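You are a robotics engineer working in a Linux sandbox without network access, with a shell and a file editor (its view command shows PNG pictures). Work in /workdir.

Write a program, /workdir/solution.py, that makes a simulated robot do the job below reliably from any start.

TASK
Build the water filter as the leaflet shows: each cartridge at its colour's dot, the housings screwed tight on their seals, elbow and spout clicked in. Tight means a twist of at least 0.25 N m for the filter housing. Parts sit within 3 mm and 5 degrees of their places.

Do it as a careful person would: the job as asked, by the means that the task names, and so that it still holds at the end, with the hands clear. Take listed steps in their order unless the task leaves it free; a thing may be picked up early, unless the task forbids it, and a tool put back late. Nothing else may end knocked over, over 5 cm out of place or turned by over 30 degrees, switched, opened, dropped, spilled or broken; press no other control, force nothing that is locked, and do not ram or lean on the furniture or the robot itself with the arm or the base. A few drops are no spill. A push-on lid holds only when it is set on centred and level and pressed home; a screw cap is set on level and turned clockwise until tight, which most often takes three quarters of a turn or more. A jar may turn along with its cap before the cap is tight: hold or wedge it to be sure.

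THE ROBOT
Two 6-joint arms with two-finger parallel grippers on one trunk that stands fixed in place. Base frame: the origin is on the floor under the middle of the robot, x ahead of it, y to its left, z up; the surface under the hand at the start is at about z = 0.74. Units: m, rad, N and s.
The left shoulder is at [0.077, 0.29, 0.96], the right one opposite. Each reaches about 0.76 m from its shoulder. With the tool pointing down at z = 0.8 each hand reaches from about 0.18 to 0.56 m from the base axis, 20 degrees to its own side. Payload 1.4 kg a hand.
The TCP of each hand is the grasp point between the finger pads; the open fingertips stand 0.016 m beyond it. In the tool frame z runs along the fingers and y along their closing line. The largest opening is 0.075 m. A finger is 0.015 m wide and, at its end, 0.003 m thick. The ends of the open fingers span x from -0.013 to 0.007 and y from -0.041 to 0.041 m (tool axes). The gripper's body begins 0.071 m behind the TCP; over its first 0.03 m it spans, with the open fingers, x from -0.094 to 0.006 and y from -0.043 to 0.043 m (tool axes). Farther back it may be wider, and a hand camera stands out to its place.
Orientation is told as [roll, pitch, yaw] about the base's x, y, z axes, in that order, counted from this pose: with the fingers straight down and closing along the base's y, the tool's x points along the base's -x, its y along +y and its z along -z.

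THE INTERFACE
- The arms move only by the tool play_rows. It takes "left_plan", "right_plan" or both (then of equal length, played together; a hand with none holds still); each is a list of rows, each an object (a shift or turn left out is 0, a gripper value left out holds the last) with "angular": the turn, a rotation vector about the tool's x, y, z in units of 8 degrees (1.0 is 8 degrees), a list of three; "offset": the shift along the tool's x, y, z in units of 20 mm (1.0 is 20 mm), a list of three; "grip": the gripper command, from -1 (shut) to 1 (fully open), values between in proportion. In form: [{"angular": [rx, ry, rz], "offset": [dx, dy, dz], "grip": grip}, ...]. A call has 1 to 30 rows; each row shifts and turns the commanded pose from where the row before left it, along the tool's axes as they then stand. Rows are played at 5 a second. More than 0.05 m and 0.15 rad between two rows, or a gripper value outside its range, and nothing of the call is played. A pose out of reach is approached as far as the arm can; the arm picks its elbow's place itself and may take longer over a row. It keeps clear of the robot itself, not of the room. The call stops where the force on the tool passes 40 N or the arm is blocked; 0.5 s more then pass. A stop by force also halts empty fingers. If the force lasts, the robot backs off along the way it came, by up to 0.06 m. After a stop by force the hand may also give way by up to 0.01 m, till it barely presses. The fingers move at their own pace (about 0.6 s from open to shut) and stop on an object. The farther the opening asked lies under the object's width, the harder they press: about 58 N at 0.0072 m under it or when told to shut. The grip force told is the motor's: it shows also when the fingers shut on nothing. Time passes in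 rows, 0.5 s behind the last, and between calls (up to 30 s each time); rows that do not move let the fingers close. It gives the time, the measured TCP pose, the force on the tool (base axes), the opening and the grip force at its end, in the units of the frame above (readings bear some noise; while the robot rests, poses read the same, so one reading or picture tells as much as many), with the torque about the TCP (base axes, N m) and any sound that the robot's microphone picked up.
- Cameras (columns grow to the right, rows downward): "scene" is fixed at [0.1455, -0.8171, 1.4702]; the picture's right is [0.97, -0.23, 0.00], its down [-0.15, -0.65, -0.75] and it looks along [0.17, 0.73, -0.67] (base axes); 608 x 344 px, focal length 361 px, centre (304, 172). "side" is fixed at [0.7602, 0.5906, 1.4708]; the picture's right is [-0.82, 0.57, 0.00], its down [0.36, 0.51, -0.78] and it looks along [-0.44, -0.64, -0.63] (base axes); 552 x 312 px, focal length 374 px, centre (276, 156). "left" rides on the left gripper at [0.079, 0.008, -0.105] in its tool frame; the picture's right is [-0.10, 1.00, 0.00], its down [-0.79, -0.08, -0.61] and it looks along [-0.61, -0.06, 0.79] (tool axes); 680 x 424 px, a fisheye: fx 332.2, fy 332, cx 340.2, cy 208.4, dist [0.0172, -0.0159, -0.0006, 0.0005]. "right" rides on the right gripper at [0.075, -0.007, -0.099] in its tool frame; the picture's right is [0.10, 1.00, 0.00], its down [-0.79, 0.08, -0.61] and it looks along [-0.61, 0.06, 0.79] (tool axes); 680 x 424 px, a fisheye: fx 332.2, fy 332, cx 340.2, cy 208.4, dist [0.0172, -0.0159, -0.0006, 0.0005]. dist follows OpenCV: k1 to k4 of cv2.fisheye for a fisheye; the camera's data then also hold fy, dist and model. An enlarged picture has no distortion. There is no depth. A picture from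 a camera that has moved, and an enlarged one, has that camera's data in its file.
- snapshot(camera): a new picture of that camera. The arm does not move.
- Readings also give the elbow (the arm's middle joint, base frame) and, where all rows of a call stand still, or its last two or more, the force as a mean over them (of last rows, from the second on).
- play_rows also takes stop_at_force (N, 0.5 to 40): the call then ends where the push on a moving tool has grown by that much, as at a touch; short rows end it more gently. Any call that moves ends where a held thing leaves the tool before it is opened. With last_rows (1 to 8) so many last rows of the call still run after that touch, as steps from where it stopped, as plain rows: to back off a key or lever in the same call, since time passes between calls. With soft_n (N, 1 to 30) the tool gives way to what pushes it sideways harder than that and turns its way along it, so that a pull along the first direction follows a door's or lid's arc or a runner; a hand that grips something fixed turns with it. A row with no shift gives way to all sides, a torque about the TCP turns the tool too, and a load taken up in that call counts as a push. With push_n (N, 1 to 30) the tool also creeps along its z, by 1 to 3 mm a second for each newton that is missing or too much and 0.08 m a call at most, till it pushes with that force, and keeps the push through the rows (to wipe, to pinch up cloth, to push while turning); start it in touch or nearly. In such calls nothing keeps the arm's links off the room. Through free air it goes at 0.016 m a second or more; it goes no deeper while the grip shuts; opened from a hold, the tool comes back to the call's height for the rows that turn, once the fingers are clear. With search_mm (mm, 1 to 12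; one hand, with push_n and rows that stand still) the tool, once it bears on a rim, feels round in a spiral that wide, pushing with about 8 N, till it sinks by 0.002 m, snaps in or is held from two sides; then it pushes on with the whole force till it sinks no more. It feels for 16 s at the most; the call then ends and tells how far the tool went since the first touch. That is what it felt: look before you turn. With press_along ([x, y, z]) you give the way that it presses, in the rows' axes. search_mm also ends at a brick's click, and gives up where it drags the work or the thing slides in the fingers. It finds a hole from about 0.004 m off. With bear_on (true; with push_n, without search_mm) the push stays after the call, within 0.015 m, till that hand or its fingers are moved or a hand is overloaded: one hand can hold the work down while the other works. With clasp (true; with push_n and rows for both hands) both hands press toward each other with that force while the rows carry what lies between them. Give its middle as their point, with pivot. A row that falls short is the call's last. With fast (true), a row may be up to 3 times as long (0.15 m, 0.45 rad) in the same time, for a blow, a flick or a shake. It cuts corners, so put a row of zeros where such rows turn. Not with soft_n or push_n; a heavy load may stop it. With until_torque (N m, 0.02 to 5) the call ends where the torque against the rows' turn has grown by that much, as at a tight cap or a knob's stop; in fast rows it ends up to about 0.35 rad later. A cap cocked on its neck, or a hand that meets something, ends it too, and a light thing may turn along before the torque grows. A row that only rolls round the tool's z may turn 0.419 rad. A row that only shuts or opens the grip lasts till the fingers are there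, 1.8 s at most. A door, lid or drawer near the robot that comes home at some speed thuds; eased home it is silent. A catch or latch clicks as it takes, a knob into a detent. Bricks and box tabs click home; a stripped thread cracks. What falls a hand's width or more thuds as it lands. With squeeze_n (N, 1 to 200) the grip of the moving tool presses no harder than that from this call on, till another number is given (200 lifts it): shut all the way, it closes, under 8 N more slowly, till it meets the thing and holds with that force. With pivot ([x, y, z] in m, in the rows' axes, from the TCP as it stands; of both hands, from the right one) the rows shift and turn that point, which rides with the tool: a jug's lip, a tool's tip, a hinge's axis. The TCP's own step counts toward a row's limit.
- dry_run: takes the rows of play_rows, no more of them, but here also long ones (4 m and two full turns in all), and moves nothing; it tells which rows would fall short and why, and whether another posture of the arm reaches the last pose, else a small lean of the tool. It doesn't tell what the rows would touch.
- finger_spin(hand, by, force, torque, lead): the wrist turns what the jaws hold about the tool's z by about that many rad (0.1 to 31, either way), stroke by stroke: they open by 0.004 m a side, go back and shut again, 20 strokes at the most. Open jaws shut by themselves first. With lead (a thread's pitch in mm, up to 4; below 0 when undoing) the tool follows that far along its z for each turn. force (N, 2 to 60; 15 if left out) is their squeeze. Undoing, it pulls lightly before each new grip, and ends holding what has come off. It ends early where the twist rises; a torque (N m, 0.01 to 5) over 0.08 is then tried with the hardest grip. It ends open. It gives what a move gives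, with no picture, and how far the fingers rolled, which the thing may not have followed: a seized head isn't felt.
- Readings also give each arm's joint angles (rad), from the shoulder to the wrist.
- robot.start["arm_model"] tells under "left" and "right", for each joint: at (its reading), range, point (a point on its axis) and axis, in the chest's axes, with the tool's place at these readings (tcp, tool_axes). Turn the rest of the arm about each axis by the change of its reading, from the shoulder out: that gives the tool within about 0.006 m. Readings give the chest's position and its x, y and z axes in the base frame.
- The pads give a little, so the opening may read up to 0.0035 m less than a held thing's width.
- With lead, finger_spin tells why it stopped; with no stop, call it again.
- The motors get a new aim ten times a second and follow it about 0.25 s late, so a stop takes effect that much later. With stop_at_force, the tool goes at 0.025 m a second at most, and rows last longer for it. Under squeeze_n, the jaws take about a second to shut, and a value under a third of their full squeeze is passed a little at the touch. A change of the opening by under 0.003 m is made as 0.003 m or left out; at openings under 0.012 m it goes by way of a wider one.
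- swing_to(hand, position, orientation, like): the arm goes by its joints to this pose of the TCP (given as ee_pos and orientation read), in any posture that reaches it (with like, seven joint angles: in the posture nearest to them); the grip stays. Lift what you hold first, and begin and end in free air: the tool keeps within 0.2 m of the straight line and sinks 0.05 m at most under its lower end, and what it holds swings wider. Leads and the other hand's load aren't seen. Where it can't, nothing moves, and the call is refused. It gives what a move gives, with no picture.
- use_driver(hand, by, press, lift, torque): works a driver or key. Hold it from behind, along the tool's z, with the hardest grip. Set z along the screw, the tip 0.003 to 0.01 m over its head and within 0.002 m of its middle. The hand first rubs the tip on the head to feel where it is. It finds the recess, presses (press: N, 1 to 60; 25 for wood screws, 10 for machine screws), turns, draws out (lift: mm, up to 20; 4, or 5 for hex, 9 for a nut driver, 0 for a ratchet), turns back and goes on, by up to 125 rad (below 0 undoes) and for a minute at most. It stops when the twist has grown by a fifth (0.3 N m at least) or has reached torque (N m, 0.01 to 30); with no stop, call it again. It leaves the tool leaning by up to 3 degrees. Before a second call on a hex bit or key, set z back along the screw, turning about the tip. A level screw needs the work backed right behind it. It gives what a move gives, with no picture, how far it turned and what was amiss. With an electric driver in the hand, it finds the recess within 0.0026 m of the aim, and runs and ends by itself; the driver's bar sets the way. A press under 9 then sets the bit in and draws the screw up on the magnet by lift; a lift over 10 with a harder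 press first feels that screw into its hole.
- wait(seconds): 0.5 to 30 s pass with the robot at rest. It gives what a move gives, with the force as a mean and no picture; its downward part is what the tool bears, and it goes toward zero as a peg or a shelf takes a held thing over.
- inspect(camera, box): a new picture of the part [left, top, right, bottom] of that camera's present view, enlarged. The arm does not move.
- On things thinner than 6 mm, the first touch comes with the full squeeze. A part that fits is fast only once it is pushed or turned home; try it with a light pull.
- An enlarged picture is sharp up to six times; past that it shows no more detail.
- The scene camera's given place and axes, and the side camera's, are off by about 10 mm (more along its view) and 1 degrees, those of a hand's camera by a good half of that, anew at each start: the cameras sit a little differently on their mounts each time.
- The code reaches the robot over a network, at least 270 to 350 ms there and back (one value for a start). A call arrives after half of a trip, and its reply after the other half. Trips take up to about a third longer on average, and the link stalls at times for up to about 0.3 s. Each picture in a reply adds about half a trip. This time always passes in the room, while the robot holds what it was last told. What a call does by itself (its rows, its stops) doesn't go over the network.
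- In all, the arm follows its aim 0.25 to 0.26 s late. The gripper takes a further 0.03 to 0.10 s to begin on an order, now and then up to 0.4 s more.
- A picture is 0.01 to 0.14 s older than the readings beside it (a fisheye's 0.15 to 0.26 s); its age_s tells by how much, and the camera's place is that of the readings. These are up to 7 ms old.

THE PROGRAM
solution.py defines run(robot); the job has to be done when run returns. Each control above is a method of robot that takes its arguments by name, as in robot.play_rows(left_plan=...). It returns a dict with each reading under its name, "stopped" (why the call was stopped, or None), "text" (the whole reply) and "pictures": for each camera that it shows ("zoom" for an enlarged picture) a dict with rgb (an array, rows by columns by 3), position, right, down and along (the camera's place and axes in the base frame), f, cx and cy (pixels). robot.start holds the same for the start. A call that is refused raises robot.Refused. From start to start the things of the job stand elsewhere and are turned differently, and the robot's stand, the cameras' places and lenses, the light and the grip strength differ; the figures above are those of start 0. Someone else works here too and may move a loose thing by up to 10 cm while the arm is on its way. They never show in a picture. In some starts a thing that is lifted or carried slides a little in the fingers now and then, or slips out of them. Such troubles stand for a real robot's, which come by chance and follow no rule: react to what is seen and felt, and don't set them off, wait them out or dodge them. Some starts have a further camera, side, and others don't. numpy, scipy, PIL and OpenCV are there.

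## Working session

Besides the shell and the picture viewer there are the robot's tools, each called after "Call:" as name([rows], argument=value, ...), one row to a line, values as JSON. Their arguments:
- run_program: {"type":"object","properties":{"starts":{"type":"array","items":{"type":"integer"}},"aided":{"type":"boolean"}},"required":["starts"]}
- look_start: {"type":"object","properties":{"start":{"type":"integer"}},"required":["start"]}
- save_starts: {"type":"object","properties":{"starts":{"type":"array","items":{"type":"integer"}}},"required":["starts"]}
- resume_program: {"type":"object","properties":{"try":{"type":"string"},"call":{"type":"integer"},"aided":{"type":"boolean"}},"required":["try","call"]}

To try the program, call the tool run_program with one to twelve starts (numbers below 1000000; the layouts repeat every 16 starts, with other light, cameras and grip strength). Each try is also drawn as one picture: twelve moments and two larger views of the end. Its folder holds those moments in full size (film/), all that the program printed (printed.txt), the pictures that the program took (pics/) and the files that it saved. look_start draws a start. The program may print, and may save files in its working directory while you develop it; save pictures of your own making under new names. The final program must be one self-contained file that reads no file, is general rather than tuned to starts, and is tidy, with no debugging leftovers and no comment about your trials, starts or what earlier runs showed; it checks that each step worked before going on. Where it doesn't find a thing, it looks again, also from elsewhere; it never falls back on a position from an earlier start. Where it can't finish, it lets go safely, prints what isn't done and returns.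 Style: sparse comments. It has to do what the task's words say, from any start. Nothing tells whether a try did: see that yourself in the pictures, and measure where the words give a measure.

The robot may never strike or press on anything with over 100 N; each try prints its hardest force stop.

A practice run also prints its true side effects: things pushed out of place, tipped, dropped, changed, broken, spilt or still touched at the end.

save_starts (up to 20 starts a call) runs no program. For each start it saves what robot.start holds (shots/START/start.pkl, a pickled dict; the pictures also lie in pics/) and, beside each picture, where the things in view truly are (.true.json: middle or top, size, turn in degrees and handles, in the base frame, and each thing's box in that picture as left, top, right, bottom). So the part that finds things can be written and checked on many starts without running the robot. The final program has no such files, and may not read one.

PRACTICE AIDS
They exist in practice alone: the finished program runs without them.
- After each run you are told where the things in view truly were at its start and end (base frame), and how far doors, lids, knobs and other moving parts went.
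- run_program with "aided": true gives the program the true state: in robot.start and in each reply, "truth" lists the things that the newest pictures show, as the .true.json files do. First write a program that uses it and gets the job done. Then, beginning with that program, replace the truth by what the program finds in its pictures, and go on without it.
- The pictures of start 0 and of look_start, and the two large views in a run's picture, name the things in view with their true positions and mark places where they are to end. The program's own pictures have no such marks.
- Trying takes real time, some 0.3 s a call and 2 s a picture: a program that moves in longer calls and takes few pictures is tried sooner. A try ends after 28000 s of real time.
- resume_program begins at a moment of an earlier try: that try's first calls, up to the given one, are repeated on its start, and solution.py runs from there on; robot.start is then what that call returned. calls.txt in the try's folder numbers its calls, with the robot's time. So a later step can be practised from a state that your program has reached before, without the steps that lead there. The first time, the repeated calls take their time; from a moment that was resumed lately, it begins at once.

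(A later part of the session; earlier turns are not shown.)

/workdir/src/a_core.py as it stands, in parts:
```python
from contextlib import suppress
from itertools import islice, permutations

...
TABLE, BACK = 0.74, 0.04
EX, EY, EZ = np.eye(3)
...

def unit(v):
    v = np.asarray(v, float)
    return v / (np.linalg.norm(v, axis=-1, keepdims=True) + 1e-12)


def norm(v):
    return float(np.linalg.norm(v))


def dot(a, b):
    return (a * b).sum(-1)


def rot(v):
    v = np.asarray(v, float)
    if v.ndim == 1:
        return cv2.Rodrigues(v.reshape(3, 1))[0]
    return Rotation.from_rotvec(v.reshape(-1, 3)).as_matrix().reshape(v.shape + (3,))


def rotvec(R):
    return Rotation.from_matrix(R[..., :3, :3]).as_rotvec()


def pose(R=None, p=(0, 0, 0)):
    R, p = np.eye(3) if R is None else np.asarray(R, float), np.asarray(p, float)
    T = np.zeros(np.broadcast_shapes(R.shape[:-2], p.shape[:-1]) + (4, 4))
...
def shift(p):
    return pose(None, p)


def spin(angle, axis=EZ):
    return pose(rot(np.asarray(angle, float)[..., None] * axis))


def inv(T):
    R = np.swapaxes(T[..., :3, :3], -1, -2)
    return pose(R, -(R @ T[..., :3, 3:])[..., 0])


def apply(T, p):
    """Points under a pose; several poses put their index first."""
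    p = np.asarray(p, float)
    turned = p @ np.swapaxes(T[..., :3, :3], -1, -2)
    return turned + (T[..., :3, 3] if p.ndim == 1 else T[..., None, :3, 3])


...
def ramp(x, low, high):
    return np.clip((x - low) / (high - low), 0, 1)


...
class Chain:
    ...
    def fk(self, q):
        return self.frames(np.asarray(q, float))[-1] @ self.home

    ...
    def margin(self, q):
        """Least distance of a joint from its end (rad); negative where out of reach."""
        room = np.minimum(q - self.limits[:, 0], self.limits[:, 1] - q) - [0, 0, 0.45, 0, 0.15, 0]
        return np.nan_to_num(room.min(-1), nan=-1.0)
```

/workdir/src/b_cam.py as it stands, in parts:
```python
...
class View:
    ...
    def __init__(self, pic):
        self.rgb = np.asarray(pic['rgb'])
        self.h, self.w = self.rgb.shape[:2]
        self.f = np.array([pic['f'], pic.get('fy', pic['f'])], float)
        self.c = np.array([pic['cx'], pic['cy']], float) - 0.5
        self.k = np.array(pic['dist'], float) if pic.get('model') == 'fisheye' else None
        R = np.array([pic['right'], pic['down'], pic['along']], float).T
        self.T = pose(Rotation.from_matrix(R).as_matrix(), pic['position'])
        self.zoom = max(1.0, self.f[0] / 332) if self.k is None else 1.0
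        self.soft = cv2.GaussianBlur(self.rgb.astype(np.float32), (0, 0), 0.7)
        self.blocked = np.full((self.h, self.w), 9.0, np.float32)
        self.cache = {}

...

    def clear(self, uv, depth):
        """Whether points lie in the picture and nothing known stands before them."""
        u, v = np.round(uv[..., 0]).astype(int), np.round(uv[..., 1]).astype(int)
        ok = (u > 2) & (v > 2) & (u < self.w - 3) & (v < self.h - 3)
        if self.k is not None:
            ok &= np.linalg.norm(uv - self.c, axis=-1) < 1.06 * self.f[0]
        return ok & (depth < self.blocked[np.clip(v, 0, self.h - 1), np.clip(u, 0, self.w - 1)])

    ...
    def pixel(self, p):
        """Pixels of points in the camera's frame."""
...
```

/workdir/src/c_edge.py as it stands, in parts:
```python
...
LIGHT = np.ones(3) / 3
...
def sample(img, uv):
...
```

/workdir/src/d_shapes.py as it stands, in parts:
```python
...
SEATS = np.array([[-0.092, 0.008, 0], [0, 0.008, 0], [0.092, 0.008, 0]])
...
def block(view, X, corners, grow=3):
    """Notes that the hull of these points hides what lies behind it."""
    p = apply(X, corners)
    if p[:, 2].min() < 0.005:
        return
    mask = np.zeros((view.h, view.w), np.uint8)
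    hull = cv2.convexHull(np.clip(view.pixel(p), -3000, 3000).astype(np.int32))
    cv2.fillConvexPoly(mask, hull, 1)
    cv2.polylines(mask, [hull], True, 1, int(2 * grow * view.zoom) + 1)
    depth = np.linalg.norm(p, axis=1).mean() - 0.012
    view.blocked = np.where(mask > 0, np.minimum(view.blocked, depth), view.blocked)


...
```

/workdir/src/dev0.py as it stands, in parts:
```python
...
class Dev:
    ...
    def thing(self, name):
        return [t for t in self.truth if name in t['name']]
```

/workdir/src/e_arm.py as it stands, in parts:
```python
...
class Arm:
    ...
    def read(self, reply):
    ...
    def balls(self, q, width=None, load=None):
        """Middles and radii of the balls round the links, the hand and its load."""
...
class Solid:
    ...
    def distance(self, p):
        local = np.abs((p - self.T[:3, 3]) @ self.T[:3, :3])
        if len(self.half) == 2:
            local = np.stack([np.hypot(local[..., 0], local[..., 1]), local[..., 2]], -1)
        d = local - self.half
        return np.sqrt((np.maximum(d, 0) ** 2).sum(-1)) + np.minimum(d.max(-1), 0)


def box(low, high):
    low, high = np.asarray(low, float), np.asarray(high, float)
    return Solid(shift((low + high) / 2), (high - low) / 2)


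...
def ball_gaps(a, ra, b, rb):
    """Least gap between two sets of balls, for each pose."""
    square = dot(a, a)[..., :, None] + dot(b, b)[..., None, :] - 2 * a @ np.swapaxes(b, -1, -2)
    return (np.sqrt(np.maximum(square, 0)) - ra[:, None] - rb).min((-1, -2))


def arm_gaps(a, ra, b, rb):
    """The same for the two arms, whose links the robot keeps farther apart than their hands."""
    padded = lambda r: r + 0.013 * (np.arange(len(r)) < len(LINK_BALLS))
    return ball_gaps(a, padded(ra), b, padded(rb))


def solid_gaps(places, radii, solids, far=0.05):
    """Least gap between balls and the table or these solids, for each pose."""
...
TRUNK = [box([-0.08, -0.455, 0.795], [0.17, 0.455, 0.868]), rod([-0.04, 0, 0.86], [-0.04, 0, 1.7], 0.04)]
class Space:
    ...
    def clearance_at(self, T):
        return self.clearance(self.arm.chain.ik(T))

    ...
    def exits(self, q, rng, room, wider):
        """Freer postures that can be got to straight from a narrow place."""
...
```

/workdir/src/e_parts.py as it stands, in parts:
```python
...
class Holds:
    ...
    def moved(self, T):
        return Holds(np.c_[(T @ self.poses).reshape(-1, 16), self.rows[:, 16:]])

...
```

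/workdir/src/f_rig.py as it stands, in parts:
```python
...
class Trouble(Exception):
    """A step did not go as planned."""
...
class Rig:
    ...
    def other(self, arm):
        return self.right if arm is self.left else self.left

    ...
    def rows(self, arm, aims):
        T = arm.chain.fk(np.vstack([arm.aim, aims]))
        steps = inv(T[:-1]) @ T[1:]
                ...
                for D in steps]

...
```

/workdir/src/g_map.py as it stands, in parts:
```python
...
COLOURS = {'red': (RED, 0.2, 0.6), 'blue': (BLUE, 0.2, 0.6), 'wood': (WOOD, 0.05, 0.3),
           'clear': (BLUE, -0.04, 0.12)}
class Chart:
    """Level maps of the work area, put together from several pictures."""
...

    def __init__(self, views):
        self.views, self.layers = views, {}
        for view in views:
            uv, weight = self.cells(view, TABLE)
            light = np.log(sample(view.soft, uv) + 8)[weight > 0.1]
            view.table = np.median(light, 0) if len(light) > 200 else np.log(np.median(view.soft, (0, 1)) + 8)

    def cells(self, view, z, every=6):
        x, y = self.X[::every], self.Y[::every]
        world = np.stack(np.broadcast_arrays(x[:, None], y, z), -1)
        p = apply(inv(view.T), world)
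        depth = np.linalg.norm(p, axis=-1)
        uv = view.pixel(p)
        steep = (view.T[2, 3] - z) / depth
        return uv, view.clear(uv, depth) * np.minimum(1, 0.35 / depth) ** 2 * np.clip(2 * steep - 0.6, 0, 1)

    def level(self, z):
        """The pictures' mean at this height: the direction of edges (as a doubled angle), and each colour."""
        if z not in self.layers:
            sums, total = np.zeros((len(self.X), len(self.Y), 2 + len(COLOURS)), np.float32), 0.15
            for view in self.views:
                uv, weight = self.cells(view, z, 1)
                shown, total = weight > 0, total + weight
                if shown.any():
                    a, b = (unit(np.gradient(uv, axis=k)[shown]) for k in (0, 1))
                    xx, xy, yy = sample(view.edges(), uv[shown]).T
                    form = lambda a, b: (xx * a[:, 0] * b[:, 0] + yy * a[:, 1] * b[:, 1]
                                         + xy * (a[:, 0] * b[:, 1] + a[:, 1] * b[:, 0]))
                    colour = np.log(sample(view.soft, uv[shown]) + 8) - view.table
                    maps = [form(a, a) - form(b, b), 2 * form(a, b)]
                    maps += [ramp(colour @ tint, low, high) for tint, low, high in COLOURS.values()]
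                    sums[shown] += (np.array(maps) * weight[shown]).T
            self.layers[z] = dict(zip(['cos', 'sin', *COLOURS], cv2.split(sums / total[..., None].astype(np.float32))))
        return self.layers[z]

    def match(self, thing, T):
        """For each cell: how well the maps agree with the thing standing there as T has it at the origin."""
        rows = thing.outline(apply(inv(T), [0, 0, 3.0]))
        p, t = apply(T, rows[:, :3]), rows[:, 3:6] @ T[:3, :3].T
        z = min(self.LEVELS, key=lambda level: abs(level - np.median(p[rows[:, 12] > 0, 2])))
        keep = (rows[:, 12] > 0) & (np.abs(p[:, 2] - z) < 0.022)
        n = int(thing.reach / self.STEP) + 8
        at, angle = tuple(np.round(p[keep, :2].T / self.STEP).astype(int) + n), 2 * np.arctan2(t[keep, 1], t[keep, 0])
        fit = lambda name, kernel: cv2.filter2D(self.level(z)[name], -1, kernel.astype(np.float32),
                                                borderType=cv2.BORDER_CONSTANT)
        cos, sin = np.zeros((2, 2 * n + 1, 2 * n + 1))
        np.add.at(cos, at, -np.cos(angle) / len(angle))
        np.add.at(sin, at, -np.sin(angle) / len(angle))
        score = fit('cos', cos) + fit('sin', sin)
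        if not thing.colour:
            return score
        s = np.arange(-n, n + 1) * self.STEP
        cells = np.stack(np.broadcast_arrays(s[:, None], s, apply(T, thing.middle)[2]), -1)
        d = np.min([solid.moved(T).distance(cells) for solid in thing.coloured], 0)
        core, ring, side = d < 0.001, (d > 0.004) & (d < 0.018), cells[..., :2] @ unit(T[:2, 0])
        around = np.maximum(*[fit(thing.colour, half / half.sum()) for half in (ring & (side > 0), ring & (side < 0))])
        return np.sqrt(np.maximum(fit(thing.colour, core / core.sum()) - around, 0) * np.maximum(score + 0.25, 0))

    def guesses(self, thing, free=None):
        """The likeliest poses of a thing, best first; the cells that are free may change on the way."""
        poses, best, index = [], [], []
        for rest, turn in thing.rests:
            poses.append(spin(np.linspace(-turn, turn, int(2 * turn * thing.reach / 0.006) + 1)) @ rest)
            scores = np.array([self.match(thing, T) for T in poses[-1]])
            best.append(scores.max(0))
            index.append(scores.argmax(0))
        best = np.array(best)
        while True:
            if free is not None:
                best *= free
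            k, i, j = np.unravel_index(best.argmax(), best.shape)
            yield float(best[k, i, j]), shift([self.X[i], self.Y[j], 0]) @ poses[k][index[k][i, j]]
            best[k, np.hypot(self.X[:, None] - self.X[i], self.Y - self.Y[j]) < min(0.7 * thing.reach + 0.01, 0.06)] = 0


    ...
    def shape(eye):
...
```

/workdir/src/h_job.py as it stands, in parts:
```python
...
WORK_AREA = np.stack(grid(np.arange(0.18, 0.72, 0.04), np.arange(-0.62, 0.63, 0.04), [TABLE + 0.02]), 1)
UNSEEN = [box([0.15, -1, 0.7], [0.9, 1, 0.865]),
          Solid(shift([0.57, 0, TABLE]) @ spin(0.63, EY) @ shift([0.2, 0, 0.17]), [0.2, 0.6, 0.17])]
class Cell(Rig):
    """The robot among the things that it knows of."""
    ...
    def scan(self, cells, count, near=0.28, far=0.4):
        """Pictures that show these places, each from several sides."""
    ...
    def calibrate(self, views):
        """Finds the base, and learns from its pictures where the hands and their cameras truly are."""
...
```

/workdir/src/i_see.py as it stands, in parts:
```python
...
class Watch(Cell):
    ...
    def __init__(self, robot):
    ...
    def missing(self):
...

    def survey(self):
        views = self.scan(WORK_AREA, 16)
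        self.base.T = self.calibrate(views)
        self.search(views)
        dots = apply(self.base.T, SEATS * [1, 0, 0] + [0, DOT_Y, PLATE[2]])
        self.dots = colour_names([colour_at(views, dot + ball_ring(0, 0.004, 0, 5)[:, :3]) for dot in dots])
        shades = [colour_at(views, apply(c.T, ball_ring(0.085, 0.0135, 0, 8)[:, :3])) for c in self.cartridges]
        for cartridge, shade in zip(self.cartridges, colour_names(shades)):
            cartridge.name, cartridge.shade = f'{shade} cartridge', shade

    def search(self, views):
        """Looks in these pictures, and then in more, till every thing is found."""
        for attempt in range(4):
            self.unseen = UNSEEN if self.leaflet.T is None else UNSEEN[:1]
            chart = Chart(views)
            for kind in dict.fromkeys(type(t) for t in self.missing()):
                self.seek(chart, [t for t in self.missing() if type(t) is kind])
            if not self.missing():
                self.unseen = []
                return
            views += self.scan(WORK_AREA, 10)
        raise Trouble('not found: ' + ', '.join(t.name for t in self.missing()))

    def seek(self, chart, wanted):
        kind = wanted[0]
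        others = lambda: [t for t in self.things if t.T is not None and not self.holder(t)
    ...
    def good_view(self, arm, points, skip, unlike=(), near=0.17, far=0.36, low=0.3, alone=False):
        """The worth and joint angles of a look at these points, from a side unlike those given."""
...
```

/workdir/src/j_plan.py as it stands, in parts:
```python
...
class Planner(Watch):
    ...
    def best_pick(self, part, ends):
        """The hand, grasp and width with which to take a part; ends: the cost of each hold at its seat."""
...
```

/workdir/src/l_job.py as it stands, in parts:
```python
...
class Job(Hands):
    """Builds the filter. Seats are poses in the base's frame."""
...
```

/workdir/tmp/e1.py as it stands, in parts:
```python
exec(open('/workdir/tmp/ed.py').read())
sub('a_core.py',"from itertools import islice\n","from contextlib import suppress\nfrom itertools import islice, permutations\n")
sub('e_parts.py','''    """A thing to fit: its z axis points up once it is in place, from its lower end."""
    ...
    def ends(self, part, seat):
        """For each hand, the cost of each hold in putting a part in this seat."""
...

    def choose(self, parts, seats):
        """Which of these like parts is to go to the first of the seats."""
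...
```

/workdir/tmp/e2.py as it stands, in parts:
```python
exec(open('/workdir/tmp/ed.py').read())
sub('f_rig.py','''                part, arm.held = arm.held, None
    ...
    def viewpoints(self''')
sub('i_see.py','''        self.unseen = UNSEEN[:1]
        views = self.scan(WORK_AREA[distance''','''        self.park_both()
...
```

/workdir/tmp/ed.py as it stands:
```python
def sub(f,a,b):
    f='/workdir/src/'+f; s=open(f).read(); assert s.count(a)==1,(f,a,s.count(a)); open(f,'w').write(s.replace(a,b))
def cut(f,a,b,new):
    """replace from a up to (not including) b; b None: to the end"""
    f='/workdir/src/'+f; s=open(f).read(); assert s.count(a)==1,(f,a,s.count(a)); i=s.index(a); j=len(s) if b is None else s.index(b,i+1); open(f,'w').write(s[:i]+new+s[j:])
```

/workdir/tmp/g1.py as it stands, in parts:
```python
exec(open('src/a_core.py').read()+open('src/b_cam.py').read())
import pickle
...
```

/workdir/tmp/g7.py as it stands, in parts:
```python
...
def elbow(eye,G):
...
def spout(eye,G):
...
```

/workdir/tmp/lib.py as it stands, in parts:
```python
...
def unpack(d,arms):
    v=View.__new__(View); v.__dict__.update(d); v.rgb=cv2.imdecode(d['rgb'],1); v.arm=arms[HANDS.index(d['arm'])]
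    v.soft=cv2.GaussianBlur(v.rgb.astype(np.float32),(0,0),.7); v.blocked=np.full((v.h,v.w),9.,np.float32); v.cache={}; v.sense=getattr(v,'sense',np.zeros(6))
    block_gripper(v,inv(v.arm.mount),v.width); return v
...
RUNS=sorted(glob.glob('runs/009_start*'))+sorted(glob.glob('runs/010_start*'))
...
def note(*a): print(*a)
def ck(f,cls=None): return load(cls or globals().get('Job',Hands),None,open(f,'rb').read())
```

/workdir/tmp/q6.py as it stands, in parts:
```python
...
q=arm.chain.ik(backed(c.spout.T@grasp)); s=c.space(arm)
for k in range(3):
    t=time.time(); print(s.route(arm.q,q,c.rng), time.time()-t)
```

```bash
cd /workdir && cat tmp/mm.py; python - <<'EOF'
import cv2,numpy as np
fs=['43/f126_gauge','43/f136_onbase','42/f110_gauge','42/f121_onbase','39/f150_gauge','39/f159_onbase']
ims=[cv2.imread(f'runs/046_start{f}.jpg') for f in fs]
ims=[cv2.resize(i,None,fx=.55,fy=.55,interpolation=cv2.INTER_AREA) for i in ims]
w=max(i.shape[1] for i in ims)
ims=[cv2.copyMakeBorder(i,0,0,0,w-i.shape[1],0) for i in ims]
cv2.imwrite('tmp/m.png',np.vstack([np.hstack(ims[k:k+2]) for k in (0,2,4)]))
EOF
grep -av "\] base\|\] sink\|look over\|CHECK" runs/046_start39/note.txt | sed -n '27,40p' | cut -c1-140
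```

```text
import sys,cv2,numpy as np
fs=sys.argv[2:]; W=int(sys.argv[1])
ims=[cv2.imread(f) for f in fs]; ims=[cv2.resize(i,None,fx=min(1,W/i.shape[1]),fy=min(1,W/i.shape[1]),interpolation=cv2.INTER_AREA) for i in ims]
rows=[[]];w=0
for i in ims:
    if w+i.shape[1]>1560 and rows[-1]: rows.append([]); w=0
    rows[-1].append(i); w+=i.shape[1]
R=[np.hstack([cv2.copyMakeBorder(i,0,max(j.shape[0] for j in r)-i.shape[0],0,0,0) for i in r]) for r in rows]
cv2.imwrite('/workdir/tmp/m.png',np.vstack([cv2.copyMakeBorder(r,0,0,0,max(x.shape[1] for x in R)-r.shape[1],0) for r in R]))
[135] DONE seal [('red seal', [-90.9, -108.9, 11.0], -89.0, [0.057, 0.057, 0.004]), ('red seal', [-91.8, 8.2, 32.0], 164.0, [0.057, 0.057, 0
[135] choose [[0.8]]
[139] pick seal right 0.86 [-1.1518  0.1937  0.    ]
[143] seize [ 0.2912 -0.1493  1.3288  0.1379 -5.2281 -0.2629] 0.0045 0.004
[145] gauge first 0.59 51
[145] gauge seal 0.59 51 [ -1.3201   0.3108  -2.03   -13.5077 -25.9092   2.702 ] [ 0.  0.  0.  0. -0.  0. -0. -0. -0.]
[150] gauge first 0.56 115
[150] gauge seal 0.56 115 [-0.2581 -0.2581 -1.1173  0.4393 34.4036  0.4159] [-0.7124  0.1151  1.8544 -0.4454  0.403   0.39   -4.7769 -6.7547
[153] lasso [23.6985  0.1515 55.6039]
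[154] lasso [25.8463  0.6494 54.7178]
[159] on base seal [0.04, 0.07, 0.13, 0.13, 0.06, 0.1] 97 [ 90.8613   8.1887  37.1042  41.8427 186.2231   2.1575]
[159] TROUBLE fit_seal Lost('the seal is not where it was') 
[268] TROUBLE fit_seal Trouble('not found: seal') 
[381] TROUBLE fit_seal Trouble('not found: seal') 
```

View /workdir/tmp/m.png

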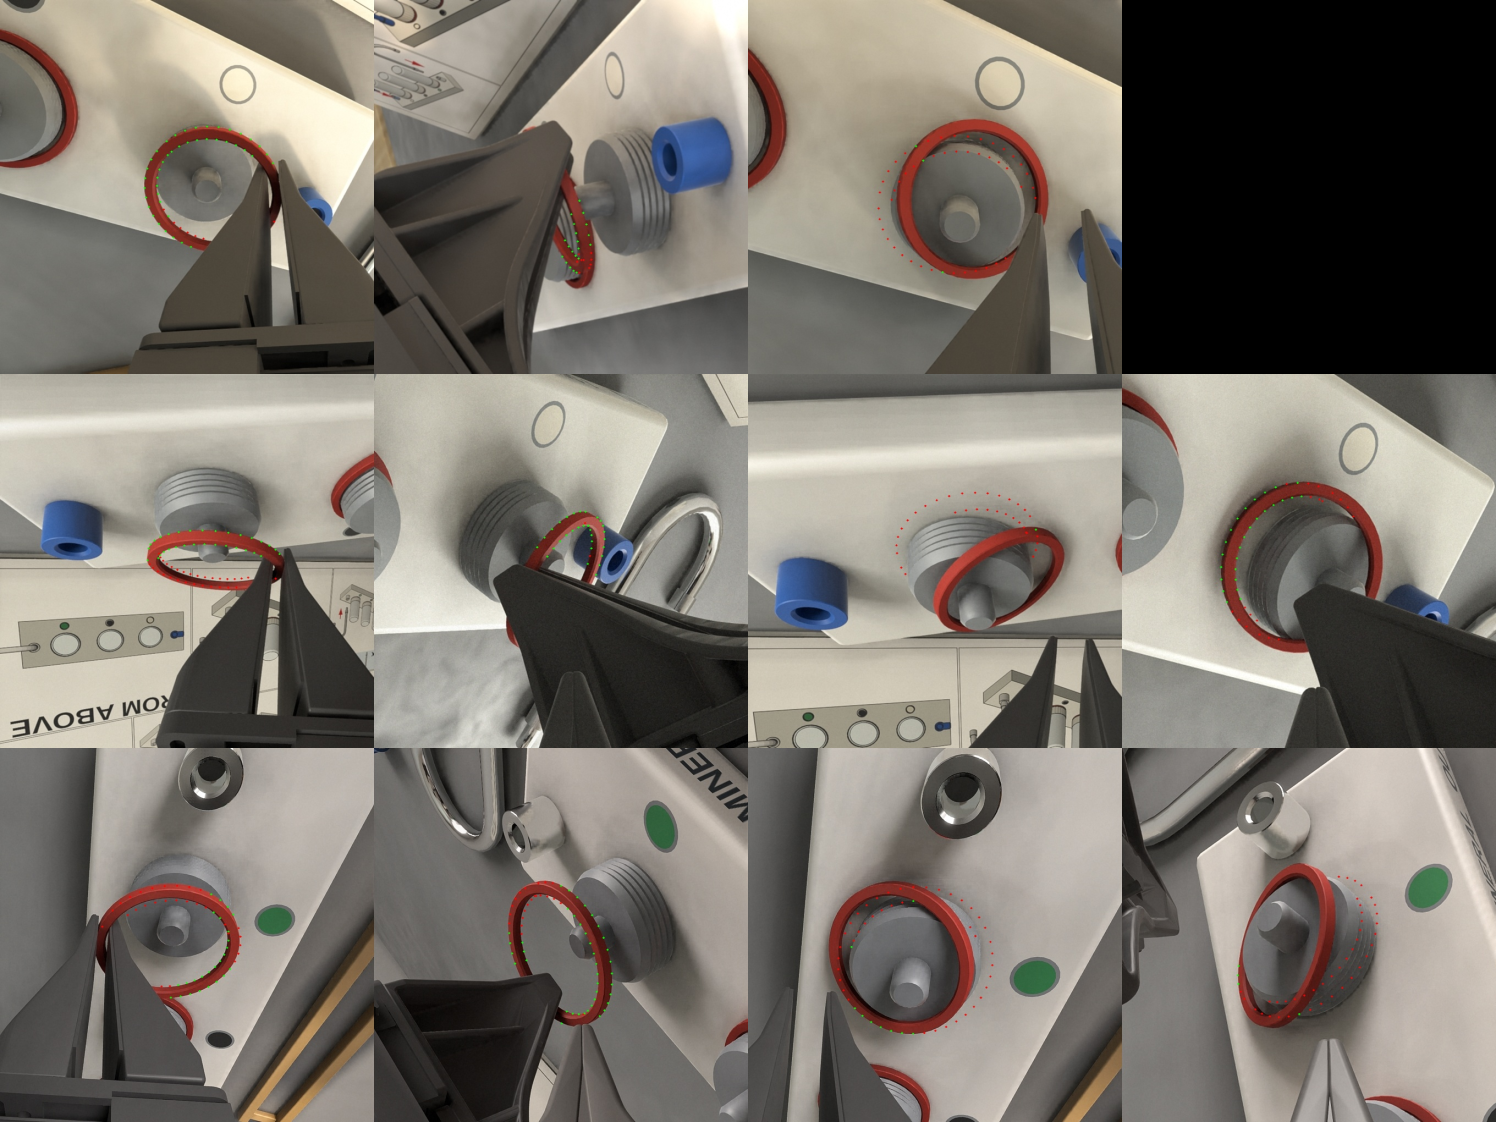

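```bash
cd /workdir && cat > tmp/e3.py <<'EOF'
exec(open('/workdir/tmp/ed.py').read())
sub('a_core.py',"from itertools import","from functools import lru_cache\nfrom itertools import")
cut('b_cam.py',"        self.soft = cv2.Gauss","    def clear(self",'''        self.blocked = np.full((self.h, self.w), 9.0, np.float16)

    @property
    @lru_cache(4)
    def soft(self):
        return cv2.GaussianBlur(self.rgb.astype(np.float32), (0, 0), 0.7)

    def slopes(self, blur):
        img = cv2.GaussianBlur(self.soft, (0, 0), blur)
        gx, gy = (cv2.Sobel(img, cv2.CV_32F, a, 1 - a, scale=blur / 4) for a in (1, 0))
        return gx, gy, img @ np.float32(LIGHT)

    def edges(self):
        """The strength of sharp edges round each pixel, as a tensor of their directions."""
        gx, gy = (cv2.Sobel(self.soft, cv2.CV_32F, a, 1 - a, scale=0.25) for a in (1, 0))
        tensor = np.dstack([each @ np.float32(LIGHT) for each in (gx * gx, gx * gy, gy * gy)])
        size = tensor[..., 0] + tensor[..., 2] + 1e-6
        sharp = np.sqrt(size) - cv2.erode(np.sqrt(size), np.ones((5, 5), np.uint8))
        worth = ramp(sharp / (0.7 + self.grain() + 0.01 * self.soft @ np.float32(LIGHT)), 0.6, 2.5)
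        return cv2.GaussianBlur(tensor * (worth / size)[..., None], (0, 0), 1.5)

    @lru_cache(4)
    def grain(self):
        step = self.soft[::5, 2:] - self.soft[::5, :-2]
        return float(np.sqrt(np.median((step * step).mean(-1))))

''')
sub('d_shapes.py',"    view.blocked = np.where(mask > 0, np.minimum(view.blocked, depth), view.blocked)","    view.blocked[mask > 0] = np.minimum(view.blocked[mask > 0], depth)")
cut('g_map.py',"    def __init__(self, views):\n        self.views, self.layers","    def match(self",'''    def __init__(self, views):
        self.views = []
        self.sums = np.zeros((len(self.LEVELS), len(self.X), len(self.Y), 3 + len(COLOURS)), np.float32)
        self.add(views)

    def add(self, views):
        for view in views:
            uv, weight = self.cells(view, TABLE)
            light = np.log(sample(view.soft, uv) + 8)[weight > 0.1]
            view.table = np.median(light, 0) if len(light) > 200 else np.log(np.median(view.soft, (0, 1)) + 8)
            edges = view.edges()
            for z, sums in zip(self.LEVELS, self.sums):
                uv, weight = self.cells(view, z, 1)
                shown = weight > 0
                if shown.any():
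                    a, b = (unit(np.gradient(uv, axis=k)[shown]) for k in (0, 1))
                    xx, xy, yy = sample(edges, uv[shown]).T
                    form = lambda a, b: (xx * a[:, 0] * b[:, 0] + yy * a[:, 1] * b[:, 1]
                                         + xy * (a[:, 0] * b[:, 1] + a[:, 1] * b[:, 0]))
                    colour = np.log(sample(view.soft, uv[shown]) + 8) - view.table
                    maps = [np.ones(len(a)), form(a, a) - form(b, b), 2 * form(a, b)]
                    maps += [ramp(colour @ tint, low, high) for tint, low, high in COLOURS.values()]
                    sums[shown] += (np.array(maps) * weight[shown]).T
            self.views.append(view)

    def cells(self, view, z, every=6):
        x, y = self.X[::every], self.Y[::every]
        world = np.stack(np.broadcast_arrays(x[:, None], y, z), -1)
        p = apply(inv(view.T), world)
        depth = np.linalg.norm(p, axis=-1)
        uv = view.pixel(p)
        steep = (view.T[2, 3] - z) / depth
        return uv, view.clear(uv, depth) * np.minimum(1, 0.35 / depth) ** 2 * np.clip(2 * steep - 0.6, 0, 1)

    def layer(self, level, name):
        """The pictures' mean at a level: of the direction of edges (as a doubled angle), or of a colour."""
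        sums = self.sums[level]
        return sums[..., 1 + ['cos', 'sin', *COLOURS].index(name)] / (sums[..., 0] + 0.15)

''')
sub('g_map.py','''        z = min(self.LEVELS, key=lambda level: abs(level - np.median(p[rows[:, 12] > 0, 2])))
        keep = (rows[:, 12] > 0) & (np.abs(p[:, 2] - z) < 0.022)''','''        level = np.abs(self.LEVELS - np.median(p[rows[:, 12] > 0, 2])).argmin()
        keep = (rows[:, 12] > 0) & (np.abs(p[:, 2] - self.LEVELS[level]) < 0.022)''')
sub('g_map.py',"self.level(z)[name]","self.layer(level, name)")
sub('g_map.py','''            poses.append(spin(np.linspace(-turn, turn, int(2 * turn * thing.reach / 0.006) + 1)) @ rest)
            scores = np.array([self.match(thing, T) for T in poses[-1]])
            best.append(scores.max(0))
            index.append(scores.argmax(0))
        best = np.array(best)
''','''            poses.append(spin(np.linspace(-turn, turn, int(2 * turn * thing.reach / 0.006) + 1)) @ rest)
            for k, T in enumerate(poses[-1]):
                score = self.match(thing, T)
                index[n][score > best[n]], best[n] = k, np.maximum(score, best[n])
''')
sub('g_map.py','''        poses, best, index = [], [], []
        for rest, turn in thing.rests:''','''        poses, best = [], np.zeros((len(thing.rests), len(self.X), len(self.Y)))
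        index = best.astype(int)
        for n, (rest, turn) in enumerate(thing.rests):''')
cut('i_see.py',"        for attempt in range(4):\n            self.unseen = UNSEEN if","        raise Trouble('not found",'''        chart = Chart(views)
        for more in (10, 10, 10, 0):
            for kind in dict.fromkeys(type(t) for t in self.missing()):
                self.seek(chart, [t for t in self.missing() if type(t) is kind])
                self.unseen = UNSEEN if self.leaflet.T is None else UNSEEN[:1]
            if not self.missing():
                self.unseen = []
                return chart.views
            note('missing', [t.name for t in self.missing()])
            chart.add(self.scan(WORK_AREA, more))
''')
sub('i_see.py',"        self.search(views)\n        dots","        views = self.search(views)\n        dots")
sub('i_see.py','"""Looks in these pictures, and then in more, till every thing is found."""','"""Looks in these pictures, and then in more, till every thing is found; gives them all."""')
EOF
python tmp/e3.py
sed -i 's/v.soft=cv2.GaussianBlur(v.rgb.astype(np.float32),(0,0),.7); v.blocked=np.full((v.h,v.w),9.,np.float32); v.cache={};/v.blocked=np.full((v.h,v.w),9.,np.float16);/' tmp/lib.py
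cat > tmp/t2.py <<'EOF'
exec(open('tmp/lib.py').read())
import resource,cProfile,pstats
run=RUNS[3]
def f():
    arms,V,th,D=survey(run)
    class R: start=D['start']
    c=Job(R); c.left,c.right=c.arms=arms
    c.visit=lambda *a:[]; c.scan=lambda *a:[]; c.close_looks=lambda *a:V
    t=time.time(); c.base.T=c.calibrate(V); print('cal',time.time()-t,len(V),resource.getrusage(0).ru_maxrss//1000)
    t=time.time(); c.search(V); print('search',time.time()-t,resource.getrusage(0).ru_maxrss//1000)
    t=time.time(); p=c.choose(c.housings,shift(SEATS[[1,0,2]]+EZ*.034)); print(time.time()-t,resource.getrusage(0).ru_maxrss//1000)
    t=time.time(); c.best_pick(c.elbow,c.ends(c.elbow,c.elbow.seat)); print(time.time()-t,resource.getrusage(0).ru_maxrss//1000)
    t=time.time(); c.best_pick(c.spout,c.ends(c.spout,c.spout.seat)); print(time.time()-t,resource.getrusage(0).ru_maxrss//1000)
    t=time.time(); c.good_view(c.left,apply(c.base.T,SEATS+EZ*.05),[]); print(time.time()-t,resource.getrusage(0).ru_maxrss//1000)
    t=time.time(); c.visit=lambda *a:[]; Cell.scan(c,WORK_AREA,16); print(time.time()-t,resource.getrusage(0).ru_maxrss//1000)
print(resource.getrusage(0).ru_maxrss//1000)
cProfile.run('f()','tmp/prof'); pstats.Stats('tmp/prof').sort_stats('tottime').print_stats(14)
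EOF
python tmp/t2.py 2>&1 | cut -c1-130 | grep -v "^$"; python -c "
import cv2; print(cv2.getNumThreads())"; env | grep -i "thread\|MALLOC"
```

```text
355
cal 14.302423477172852 22 355
search 25.097201347351074 355
choose [[3.1, 3.1, 3.1], [0.1, 0.1, 0.1], [0.1, 0.1, 0.1]]
4.1119544506073 355
1.3984553813934326 397
1.5070123672485352 408
0.08008575439453125 408
0.2951061725616455 408
Fri Dec 25 21:17:47 2026    tmp/prof
         16205184 function calls (16197500 primitive calls) in 47.110 seconds
   Ordered by: internal time
   List reduced from 520 to 14 due to restriction <14>
   ncalls  tottime  percall  cumtime  percall filename:lineno(function)
     1871   10.944    0.006   10.944    0.006 {filter2D}
   261097    5.972    0.000    5.972    0.000 {method 'reduce' of 'numpy.ufunc' objects}
      379    2.335    0.006    2.629    0.007 <string>:773(ball_gaps)
    18588    1.506    0.000    4.378    0.000 <string>:755(distance)
     3784    1.191    0.000    1.191    0.000 {remap}
     7951    1.189    0.000    1.365    0.000 <string>:241(pixel)
        2    1.155    0.577    7.052    3.526 <string>:1412(add)
      202    1.145    0.006    2.482    0.012 <string>:785(solid_gaps)
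      504    0.786    0.002    0.786    0.002 {GaussianBlur}
     1871    0.658    0.000    0.660    0.000 <string>:1441(layer)
2
```

```bash
cd /workdir && cat > tmp/e4.py <<'EOF'
exec(open('/workdir/tmp/ed.py').read())
cut('a_core.py',"def unit(v):","def rot(v):",'''def dot(a, b):
    return np.einsum('...i,...i->...', a, b)


def size(v):
    return np.sqrt(dot(v, v))


def unit(v):
    return v / (size(v)[..., None] + 1e-12)


def norm(v):
    return float(np.linalg.norm(v))


''')
cut('e_arm.py',"        local = np.abs((p - self.T","def box(",'''        x, y, z = np.moveaxis(np.abs((p - self.T[:3, 3]) @ self.T[:3, :3]), -1, 0)
        d = [each - half for each, half in zip([x, y, z] if len(self.half) == 3 else [np.sqrt(x * x + y * y), z], self.half)]
        return np.sqrt(sum(np.maximum(each, 0) ** 2 for each in d)) + np.minimum(np.max(d, 0), 0)


''')
cut('e_arm.py',"    square = dot(a, a)[..., :, None]","def arm_gaps(",'''    if a.ndim == 3 and len(a) > 50:
        b = np.broadcast_to(b, a.shape[:1] + b.shape[-2:])
        return np.concatenate([ball_gaps(a[k:k + 50], ra, b[k:k + 50], rb) for k in range(0, len(a), 50)])
    square = dot(a, a)[..., :, None] + dot(b, b)[..., None, :] - 2 * a @ np.swapaxes(b, -1, -2)
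    return (np.sqrt(np.abs(square, out=square), out=square) - (ra[:, None] + rb)).min((-1, -2))


''')
import re,glob
for f in glob.glob('/workdir/src/[a-z]_*.py'):
    s=open(f).read()
    print(f,[m for m in re.findall(r'.*np\.linalg\.norm.*|.*\bsize\b.*',s)])
EOF
python tmp/e4.py | tr '[' '\n' | grep -c .; grep -n "np.linalg.norm\|\bsize\b" src/[a-z]_*.py | cut -c1-170
```

```text
53
src/a_core.py:22:def size(v):
src/a_core.py:27:    return v / (size(v)[..., None] + 1e-12)
src/a_core.py:31:    return float(np.linalg.norm(v))
src/b_cam.py:33:        size = tensor[..., 0] + tensor[..., 2] + 1e-6
src/b_cam.py:34:        sharp = np.sqrt(size) - cv2.erode(np.sqrt(size), np.ones((5, 5), np.uint8))
src/b_cam.py:36:        return cv2.GaussianBlur(tensor * (worth / size)[..., None], (0, 0), 1.5)
src/b_cam.py:48:            ok &= np.linalg.norm(uv - self.c, axis=-1) < 1.06 * self.f[0]
src/b_cam.py:68:        d = np.linalg.norm(m, axis=-1, keepdims=True) + 1e-12
src/c_edge.py:117:    ok = (rows[:, 12] > 0) & (p[:, 2] > 0.02) & view.clear(uv, np.linalg.norm(p, axis=1))
src/c_edge.py:157:    _, size, ways = np.linalg.svd(J / np.sqrt(len(J)), full_matrices=False)
src/c_edge.py:158:    ways, size = ways[size > 0.15], size[size > 0.15]
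src/c_edge.py:161:    mean, root = np.zeros(len(ways)), np.diag(np.minimum(1, 0.5 * reach / size))
src/c_edge.py:167:        u = mean + rng.normal(size=(700, len(ways))) @ root.T
src/c_edge.py:171:        root = np.linalg.cholesky(np.atleast_2d(np.cov(best.T)) + np.diag(np.minimum(0.4 * blur / size, 0.3) ** 2))
src/d_shapes.py:40:    depth = np.linalg.norm(p, axis=1).mean() - 0.012
src/e_arm.py:102:        return 1 / np.maximum(np.linalg.norm(trail, axis=-1) / 0.1, np.linalg.norm(lead.sum(-2), axis=-1) / 0.3)
src/e_arm.py:247:        near = q + rng.normal(size=(200, 6)) * rng.uniform(0.02, 0.25, (200, 1))
src/f_rig.py:70:            size = max(np.linalg.norm(D[:, :3, 3], axis=1).max() / step, np.linalg.norm(rotvec(D), axis=1).max() / turn)
src/f_rig.py:71:            out.extend(np.linspace(last, aim, int(8 * size) + 2)[1:])
src/f_rig.py:127:    def look(self, arm, at=None, size=0.1):
src/f_rig.py:128:        """A picture of the hand's camera; with at, enlarged to show size metres round that point."""
src/f_rig.py:134:            half = np.clip(arm.lens.f[0] * np.arctan(size / norm(p)), 40, 190)
src/g_map.py:44:        depth = np.linalg.norm(p, axis=-1)
src/g_map.py:138:            agree = 1 / (1 + (np.linalg.norm((x - mean) * [1, 1, 0, 0, 0, thing.reach], axis=1) / 0.006) ** 4)
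src/g_map.py:151:        uv, depth = view.pixel(p), np.linalg.norm(p, axis=1)
src/h_job.py:73:        eye = targets[rng.integers(len(targets), size=n)] + back * rng.uniform(near, far, (n, 1))
src/h_job.py:74:        cameras = frame(-back, rng.normal(size=(n, 3)), eye) @ spin(-0.22, EX)
src/h_job.py:89:            depth = np.linalg.norm(p, axis=-1)
src/h_job.py:103:    def visit(self, stops, at=None, size=0.1):
src/h_job.py:114:                views.append(self.look(arm, at, size))
src/h_job.py:162:            apart = np.linalg.norm((q[:, None] - np.array(known + chosen + [arm.q])) * [1, 1, 1, 1, 1, 0.5], axis=-1)
src/i_see.py:90:        shown = arm.lens.clear(arm.lens.pixel(p), np.linalg.norm(p, axis=-1))
src/i_see.py:108:        worth = self.in_sight(arm, cameras, points, skip) ** 2 * (near / np.linalg.norm(way, axis=1)) ** 0.5
src/i_see.py:110:            worth *= np.linalg.norm(np.cross(unit(way), unit(side)), axis=1) ** 2
src/i_see.py:129:        distance = np.linalg.norm((WORK_AREA - last)[:, :2], axis=1)
src/j_plan.py:78:            i, j, k = rng.choice(len(gives.cost), n, p=chance(gives)), rng.choice(len(takes.cost), n, p=chance(takes)), rng.integers(len(q), size=n)
src/j_plan.py:79:            grasps = (TURNS[rng.integers(len(TURNS), size=n)] if part.round else np.eye(4)) @ takes.poses[j]
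src/j_plan.py:137:        rests = np.array([rest for rest, _ in part.rests])[rng.integers(len(part.rests), size=n)]
src/k_hands.py:113:    def both_look(self, arm, places, radius, skip, size=0.07):
src/k_hands.py:118:        views = [self.look(arm, at, size)] if sees else [self.look_at_held(arm)] if arm.held else []
src/k_hands.py:124:                views.append(self.look(other, at, size))
```

```bash
cd /workdir && cat > tmp/e5.py <<'EOF'
import re,glob
exec(open('/workdir/tmp/ed.py').read())
sub('a_core.py',"def size(v):","def lengths(v):"); sub('a_core.py',"(size(v)[","(lengths(v)[")
for f in glob.glob('/workdir/src/[a-z]_*.py'):
    s=open(f).read()
    s=s.replace("np.linalg.norm(m, axis=-1, keepdims=True)","lengths(m)[..., None]")
    s=re.sub(r"np\.linalg\.norm\(((?:(?!np\.linalg).)*?), axis=-?1\)",r"lengths(\1)",s)
    open(f,'w').write(s)
EOF
python tmp/e5.py; grep -n "np.linalg.norm" src/[a-z]_*.py | cut -c1-150; sed -i "s/resource.getrusage(0).ru_maxrss\/\/1000/[l.split()[1] for l in open('\/proc\/self\/status') if 'VmHWM' in l]/g" tmp/t2.py;  python tmp/t2.py 2>&1 | cut -c1-130 | grep -v "^$" | head -18
cat > tmp/t3.py <<'EOF'
exec(open('tmp/lib.py').read())
def why(c,arm,q=None):
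    q=arm.q if q is None else q
    pl,r=arm.balls(q); o=c.other(arm); out=dict(margin=arm.chain.margin(q), other=arm_gaps(pl,r,*o.balls(o.q)), self=ball_gaps(pl[14:],r[14:],pl[:9],r[:9]),trunk=solid_gaps(pl[4:],r[4:],TRUNK))
    for t in c.things:
        if t.T is not None and arm.held is not t:
            g=solid_gaps(pl[4:],r[4:],[s.moved(t.T) for s in t.solids])
            if g<.02: out[t.name]=g
    print(arm.name,q,{k:round(float(v),4) for k,v in out.items()})
if __name__=='__main__':
  for f in ('runs/046_start32/ck0151.pkl',sorted(glob.glob('runs/046_start32/ck*'))[-1]):
    c=ck(f); print(f)
    for a in c.arms: why(c,a); print(a.chain.limits.T) if a is c.left and '151' in f else 0
EOF
python tmp/t3.py; grep -a -B6 "TROUBLE" runs/046_start36/note.txt | head -8 | cut -c1-150;  grep -a -B3 "out of reach" runs/046_start32/note.txt | head -8 | cut -c1-150
```

```text
src/a_core.py:31:    return float(np.linalg.norm(v))
['348936']
cal 14.774006366729736 22 ['348936']
search 23.937384366989136 ['348936']
choose [[3.1, 3.1, 3.1], [0.1, 0.1, 0.1], [0.1, 0.1, 0.1]]
2.601600170135498 ['348936']
0.9605963230133057 ['348936']
0.9503457546234131 ['348936']
0.0639808177947998 ['348936']
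0.23947596549987793 ['348936']
Fri Dec 25 21:19:08 2026    tmp/prof
         16722367 function calls (16712666 primitive calls) in 43.873 seconds
   Ordered by: internal time
   List reduced from 529 to 14 due to restriction <14>
   ncalls  tottime  percall  cumtime  percall filename:lineno(function)
     1871   11.395    0.006   11.395    0.006 {filter2D}
    80132    1.626    0.000    1.626    0.000 {method 'reduce' of 'numpy.ufunc' objects}
     3784    1.269    0.000    1.269    0.000 {remap}
     7951    1.250    0.000    1.448    0.000 <string>:244(pixel)
runs/046_start32/ck0151.pkl
left [ 0.7093  1.29    0.4509  1.1336  1.714  -1.9865] {'margin': -0.034, 'other': 0.0533, 'self': 0.104, 'trunk': 0.05}
[[-2.5831 -1.5359  0.0349 -1.5359  0.0349 -2.0595]
 [ 3.0194  2.0595  3.0543  1.5359  3.1067  2.0595]]
right [-0.1321  0.9186  1.3941  0.7714  0.3604  1.9418] {'margin': 0.1177, 'other': 0.0533, 'self': 0.0831, 'trunk': 0.05}
runs/046_start32/ck0788.pkl
left [-0.5435 -0.1529  1.6405  1.3588  1.5332 -0.1381] {'margin': 0.1771, 'other': 0.3352, 'self': 0.0549, 'trunk': 0.05}
right [ 0.7109  0.6631  2.3103 -1.4242  2.3411  0.0071] {'margin': 0.1117, 'other': 0.3352, 'self': 0.0807, 'trunk': 0.0329}
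[316] sink 0.0 [ 0.1722 -0.4514  0.3198] [-2.9  4.1  1.6]
[317] sink 0.0 [ 0.1528 -0.1922  0.1582] [0.3 0.5 2.1]
[318] sink 2.5 [ 0.2119  0.1551 -0.3079] [ 0.9 -1.3  5.8]
[319] sink 5.0 [-0.0614 -1.2931 -0.5436] [0.2 1.2 8.4]
[319] left -0.5
[322] stroke left [ 0.     -0.1736 -0.9848] [130. -50.] 59.99999999999999
[324] TROUBLE fit_housing Trouble('no free way for the left arm') 
--
[467] tighten 0.09496202244300414 [-0.0318  0.1044  0.0903]
[468] tighten -0.0213714720369967 [ 0.0024 -0.2404  0.1102]
[469] tighten 0.007796660788118442 [-0.1808 -1.1515  0.0932]
[470] TROUBLE fit_housing Trouble('a pose is out of reach of the left arm') 
```

```bash
cd /workdir && cat >> tmp/t4.py <<'EOF'
T=arm.chain.fk(q)
for m in (backed,raised):
    print(m.__name__,[round(1e3*sp.clearance_at(m(T,d))[0],1) for d in np.arange(-.04,.13,.01)])
print(c.spout.T, g, arm.width)
pl,r=arm.balls(q); d=np.array([s.moved(c.spout.T).distance(pl)-r for s in c.spout.solids]); print(np.unravel_index(d.argmin(),d.shape),len(r))
for k in range(3): print(len(sp.exits(q,c.rng,.02,k)))
EOF
sed -i 's/for k in range(3):$/for k in range(0):/' tmp/t4.py; python tmp/t4.py | tail -18
```

```text
right [ 0.2419  0.9442  0.6885  1.2783  0.9066 -1.1896] {'margin': 0.2036, 'other': 0.4563, 'self': 0.0914, 'trunk': 0.05, 'spout': 0.0069}
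[[-0.045  -0.9984  0.0331  0.5483]
 [-0.7669  0.0557  0.6393 -0.0823]
 [-0.6402  0.0034 -0.7682  0.9035]
 [ 0.      0.      0.      1.    ]]
backed [np.float64(2.5), np.float64(6.5), np.float64(6.3), np.float64(7.1), np.float64(6.9), np.float64(6.6), np.float64(6.5), np.float64(6.3), np.float64(-1000.0), np.float64(-1000.0), np.float64(-1000.0), np.float64(-1000.0), np.float64(-1000.0), np.float64(-1000.0), np.float64(-1000.0), np.float64(-1000.0), np.float64(-1000.0)]
raised [np.float64(2.1), np.float64(8.9), np.float64(7.5), np.float64(7.2), np.float64(6.9), np.float64(6.5), np.float64(6.4), np.float64(-1000.0), np.float64(-1000.0), np.float64(-1000.0), np.float64(-1000.0), np.float64(-1000.0), np.float64(-1000.0), np.float64(-1000.0), np.float64(-1000.0), np.float64(-1000.0), np.float64(-1000.0)]
[[-0.0557  0.9984  0.0036  0.548 ]
 [-0.9984 -0.0557  0.0032 -0.0794]
 [ 0.0034 -0.0034  1.      0.7711]
 [ 0.      0.      0.      1.    ]] [[ 0.766  -0.     -0.6428  0.0033]
 [-0.     -1.      0.     -0.    ]
 [-0.6428  0.     -0.766   0.1324]
 [ 0.      0.      0.      1.    ]] 0.028
(np.int64(6), np.int64(18)) 77
0
0
0
```

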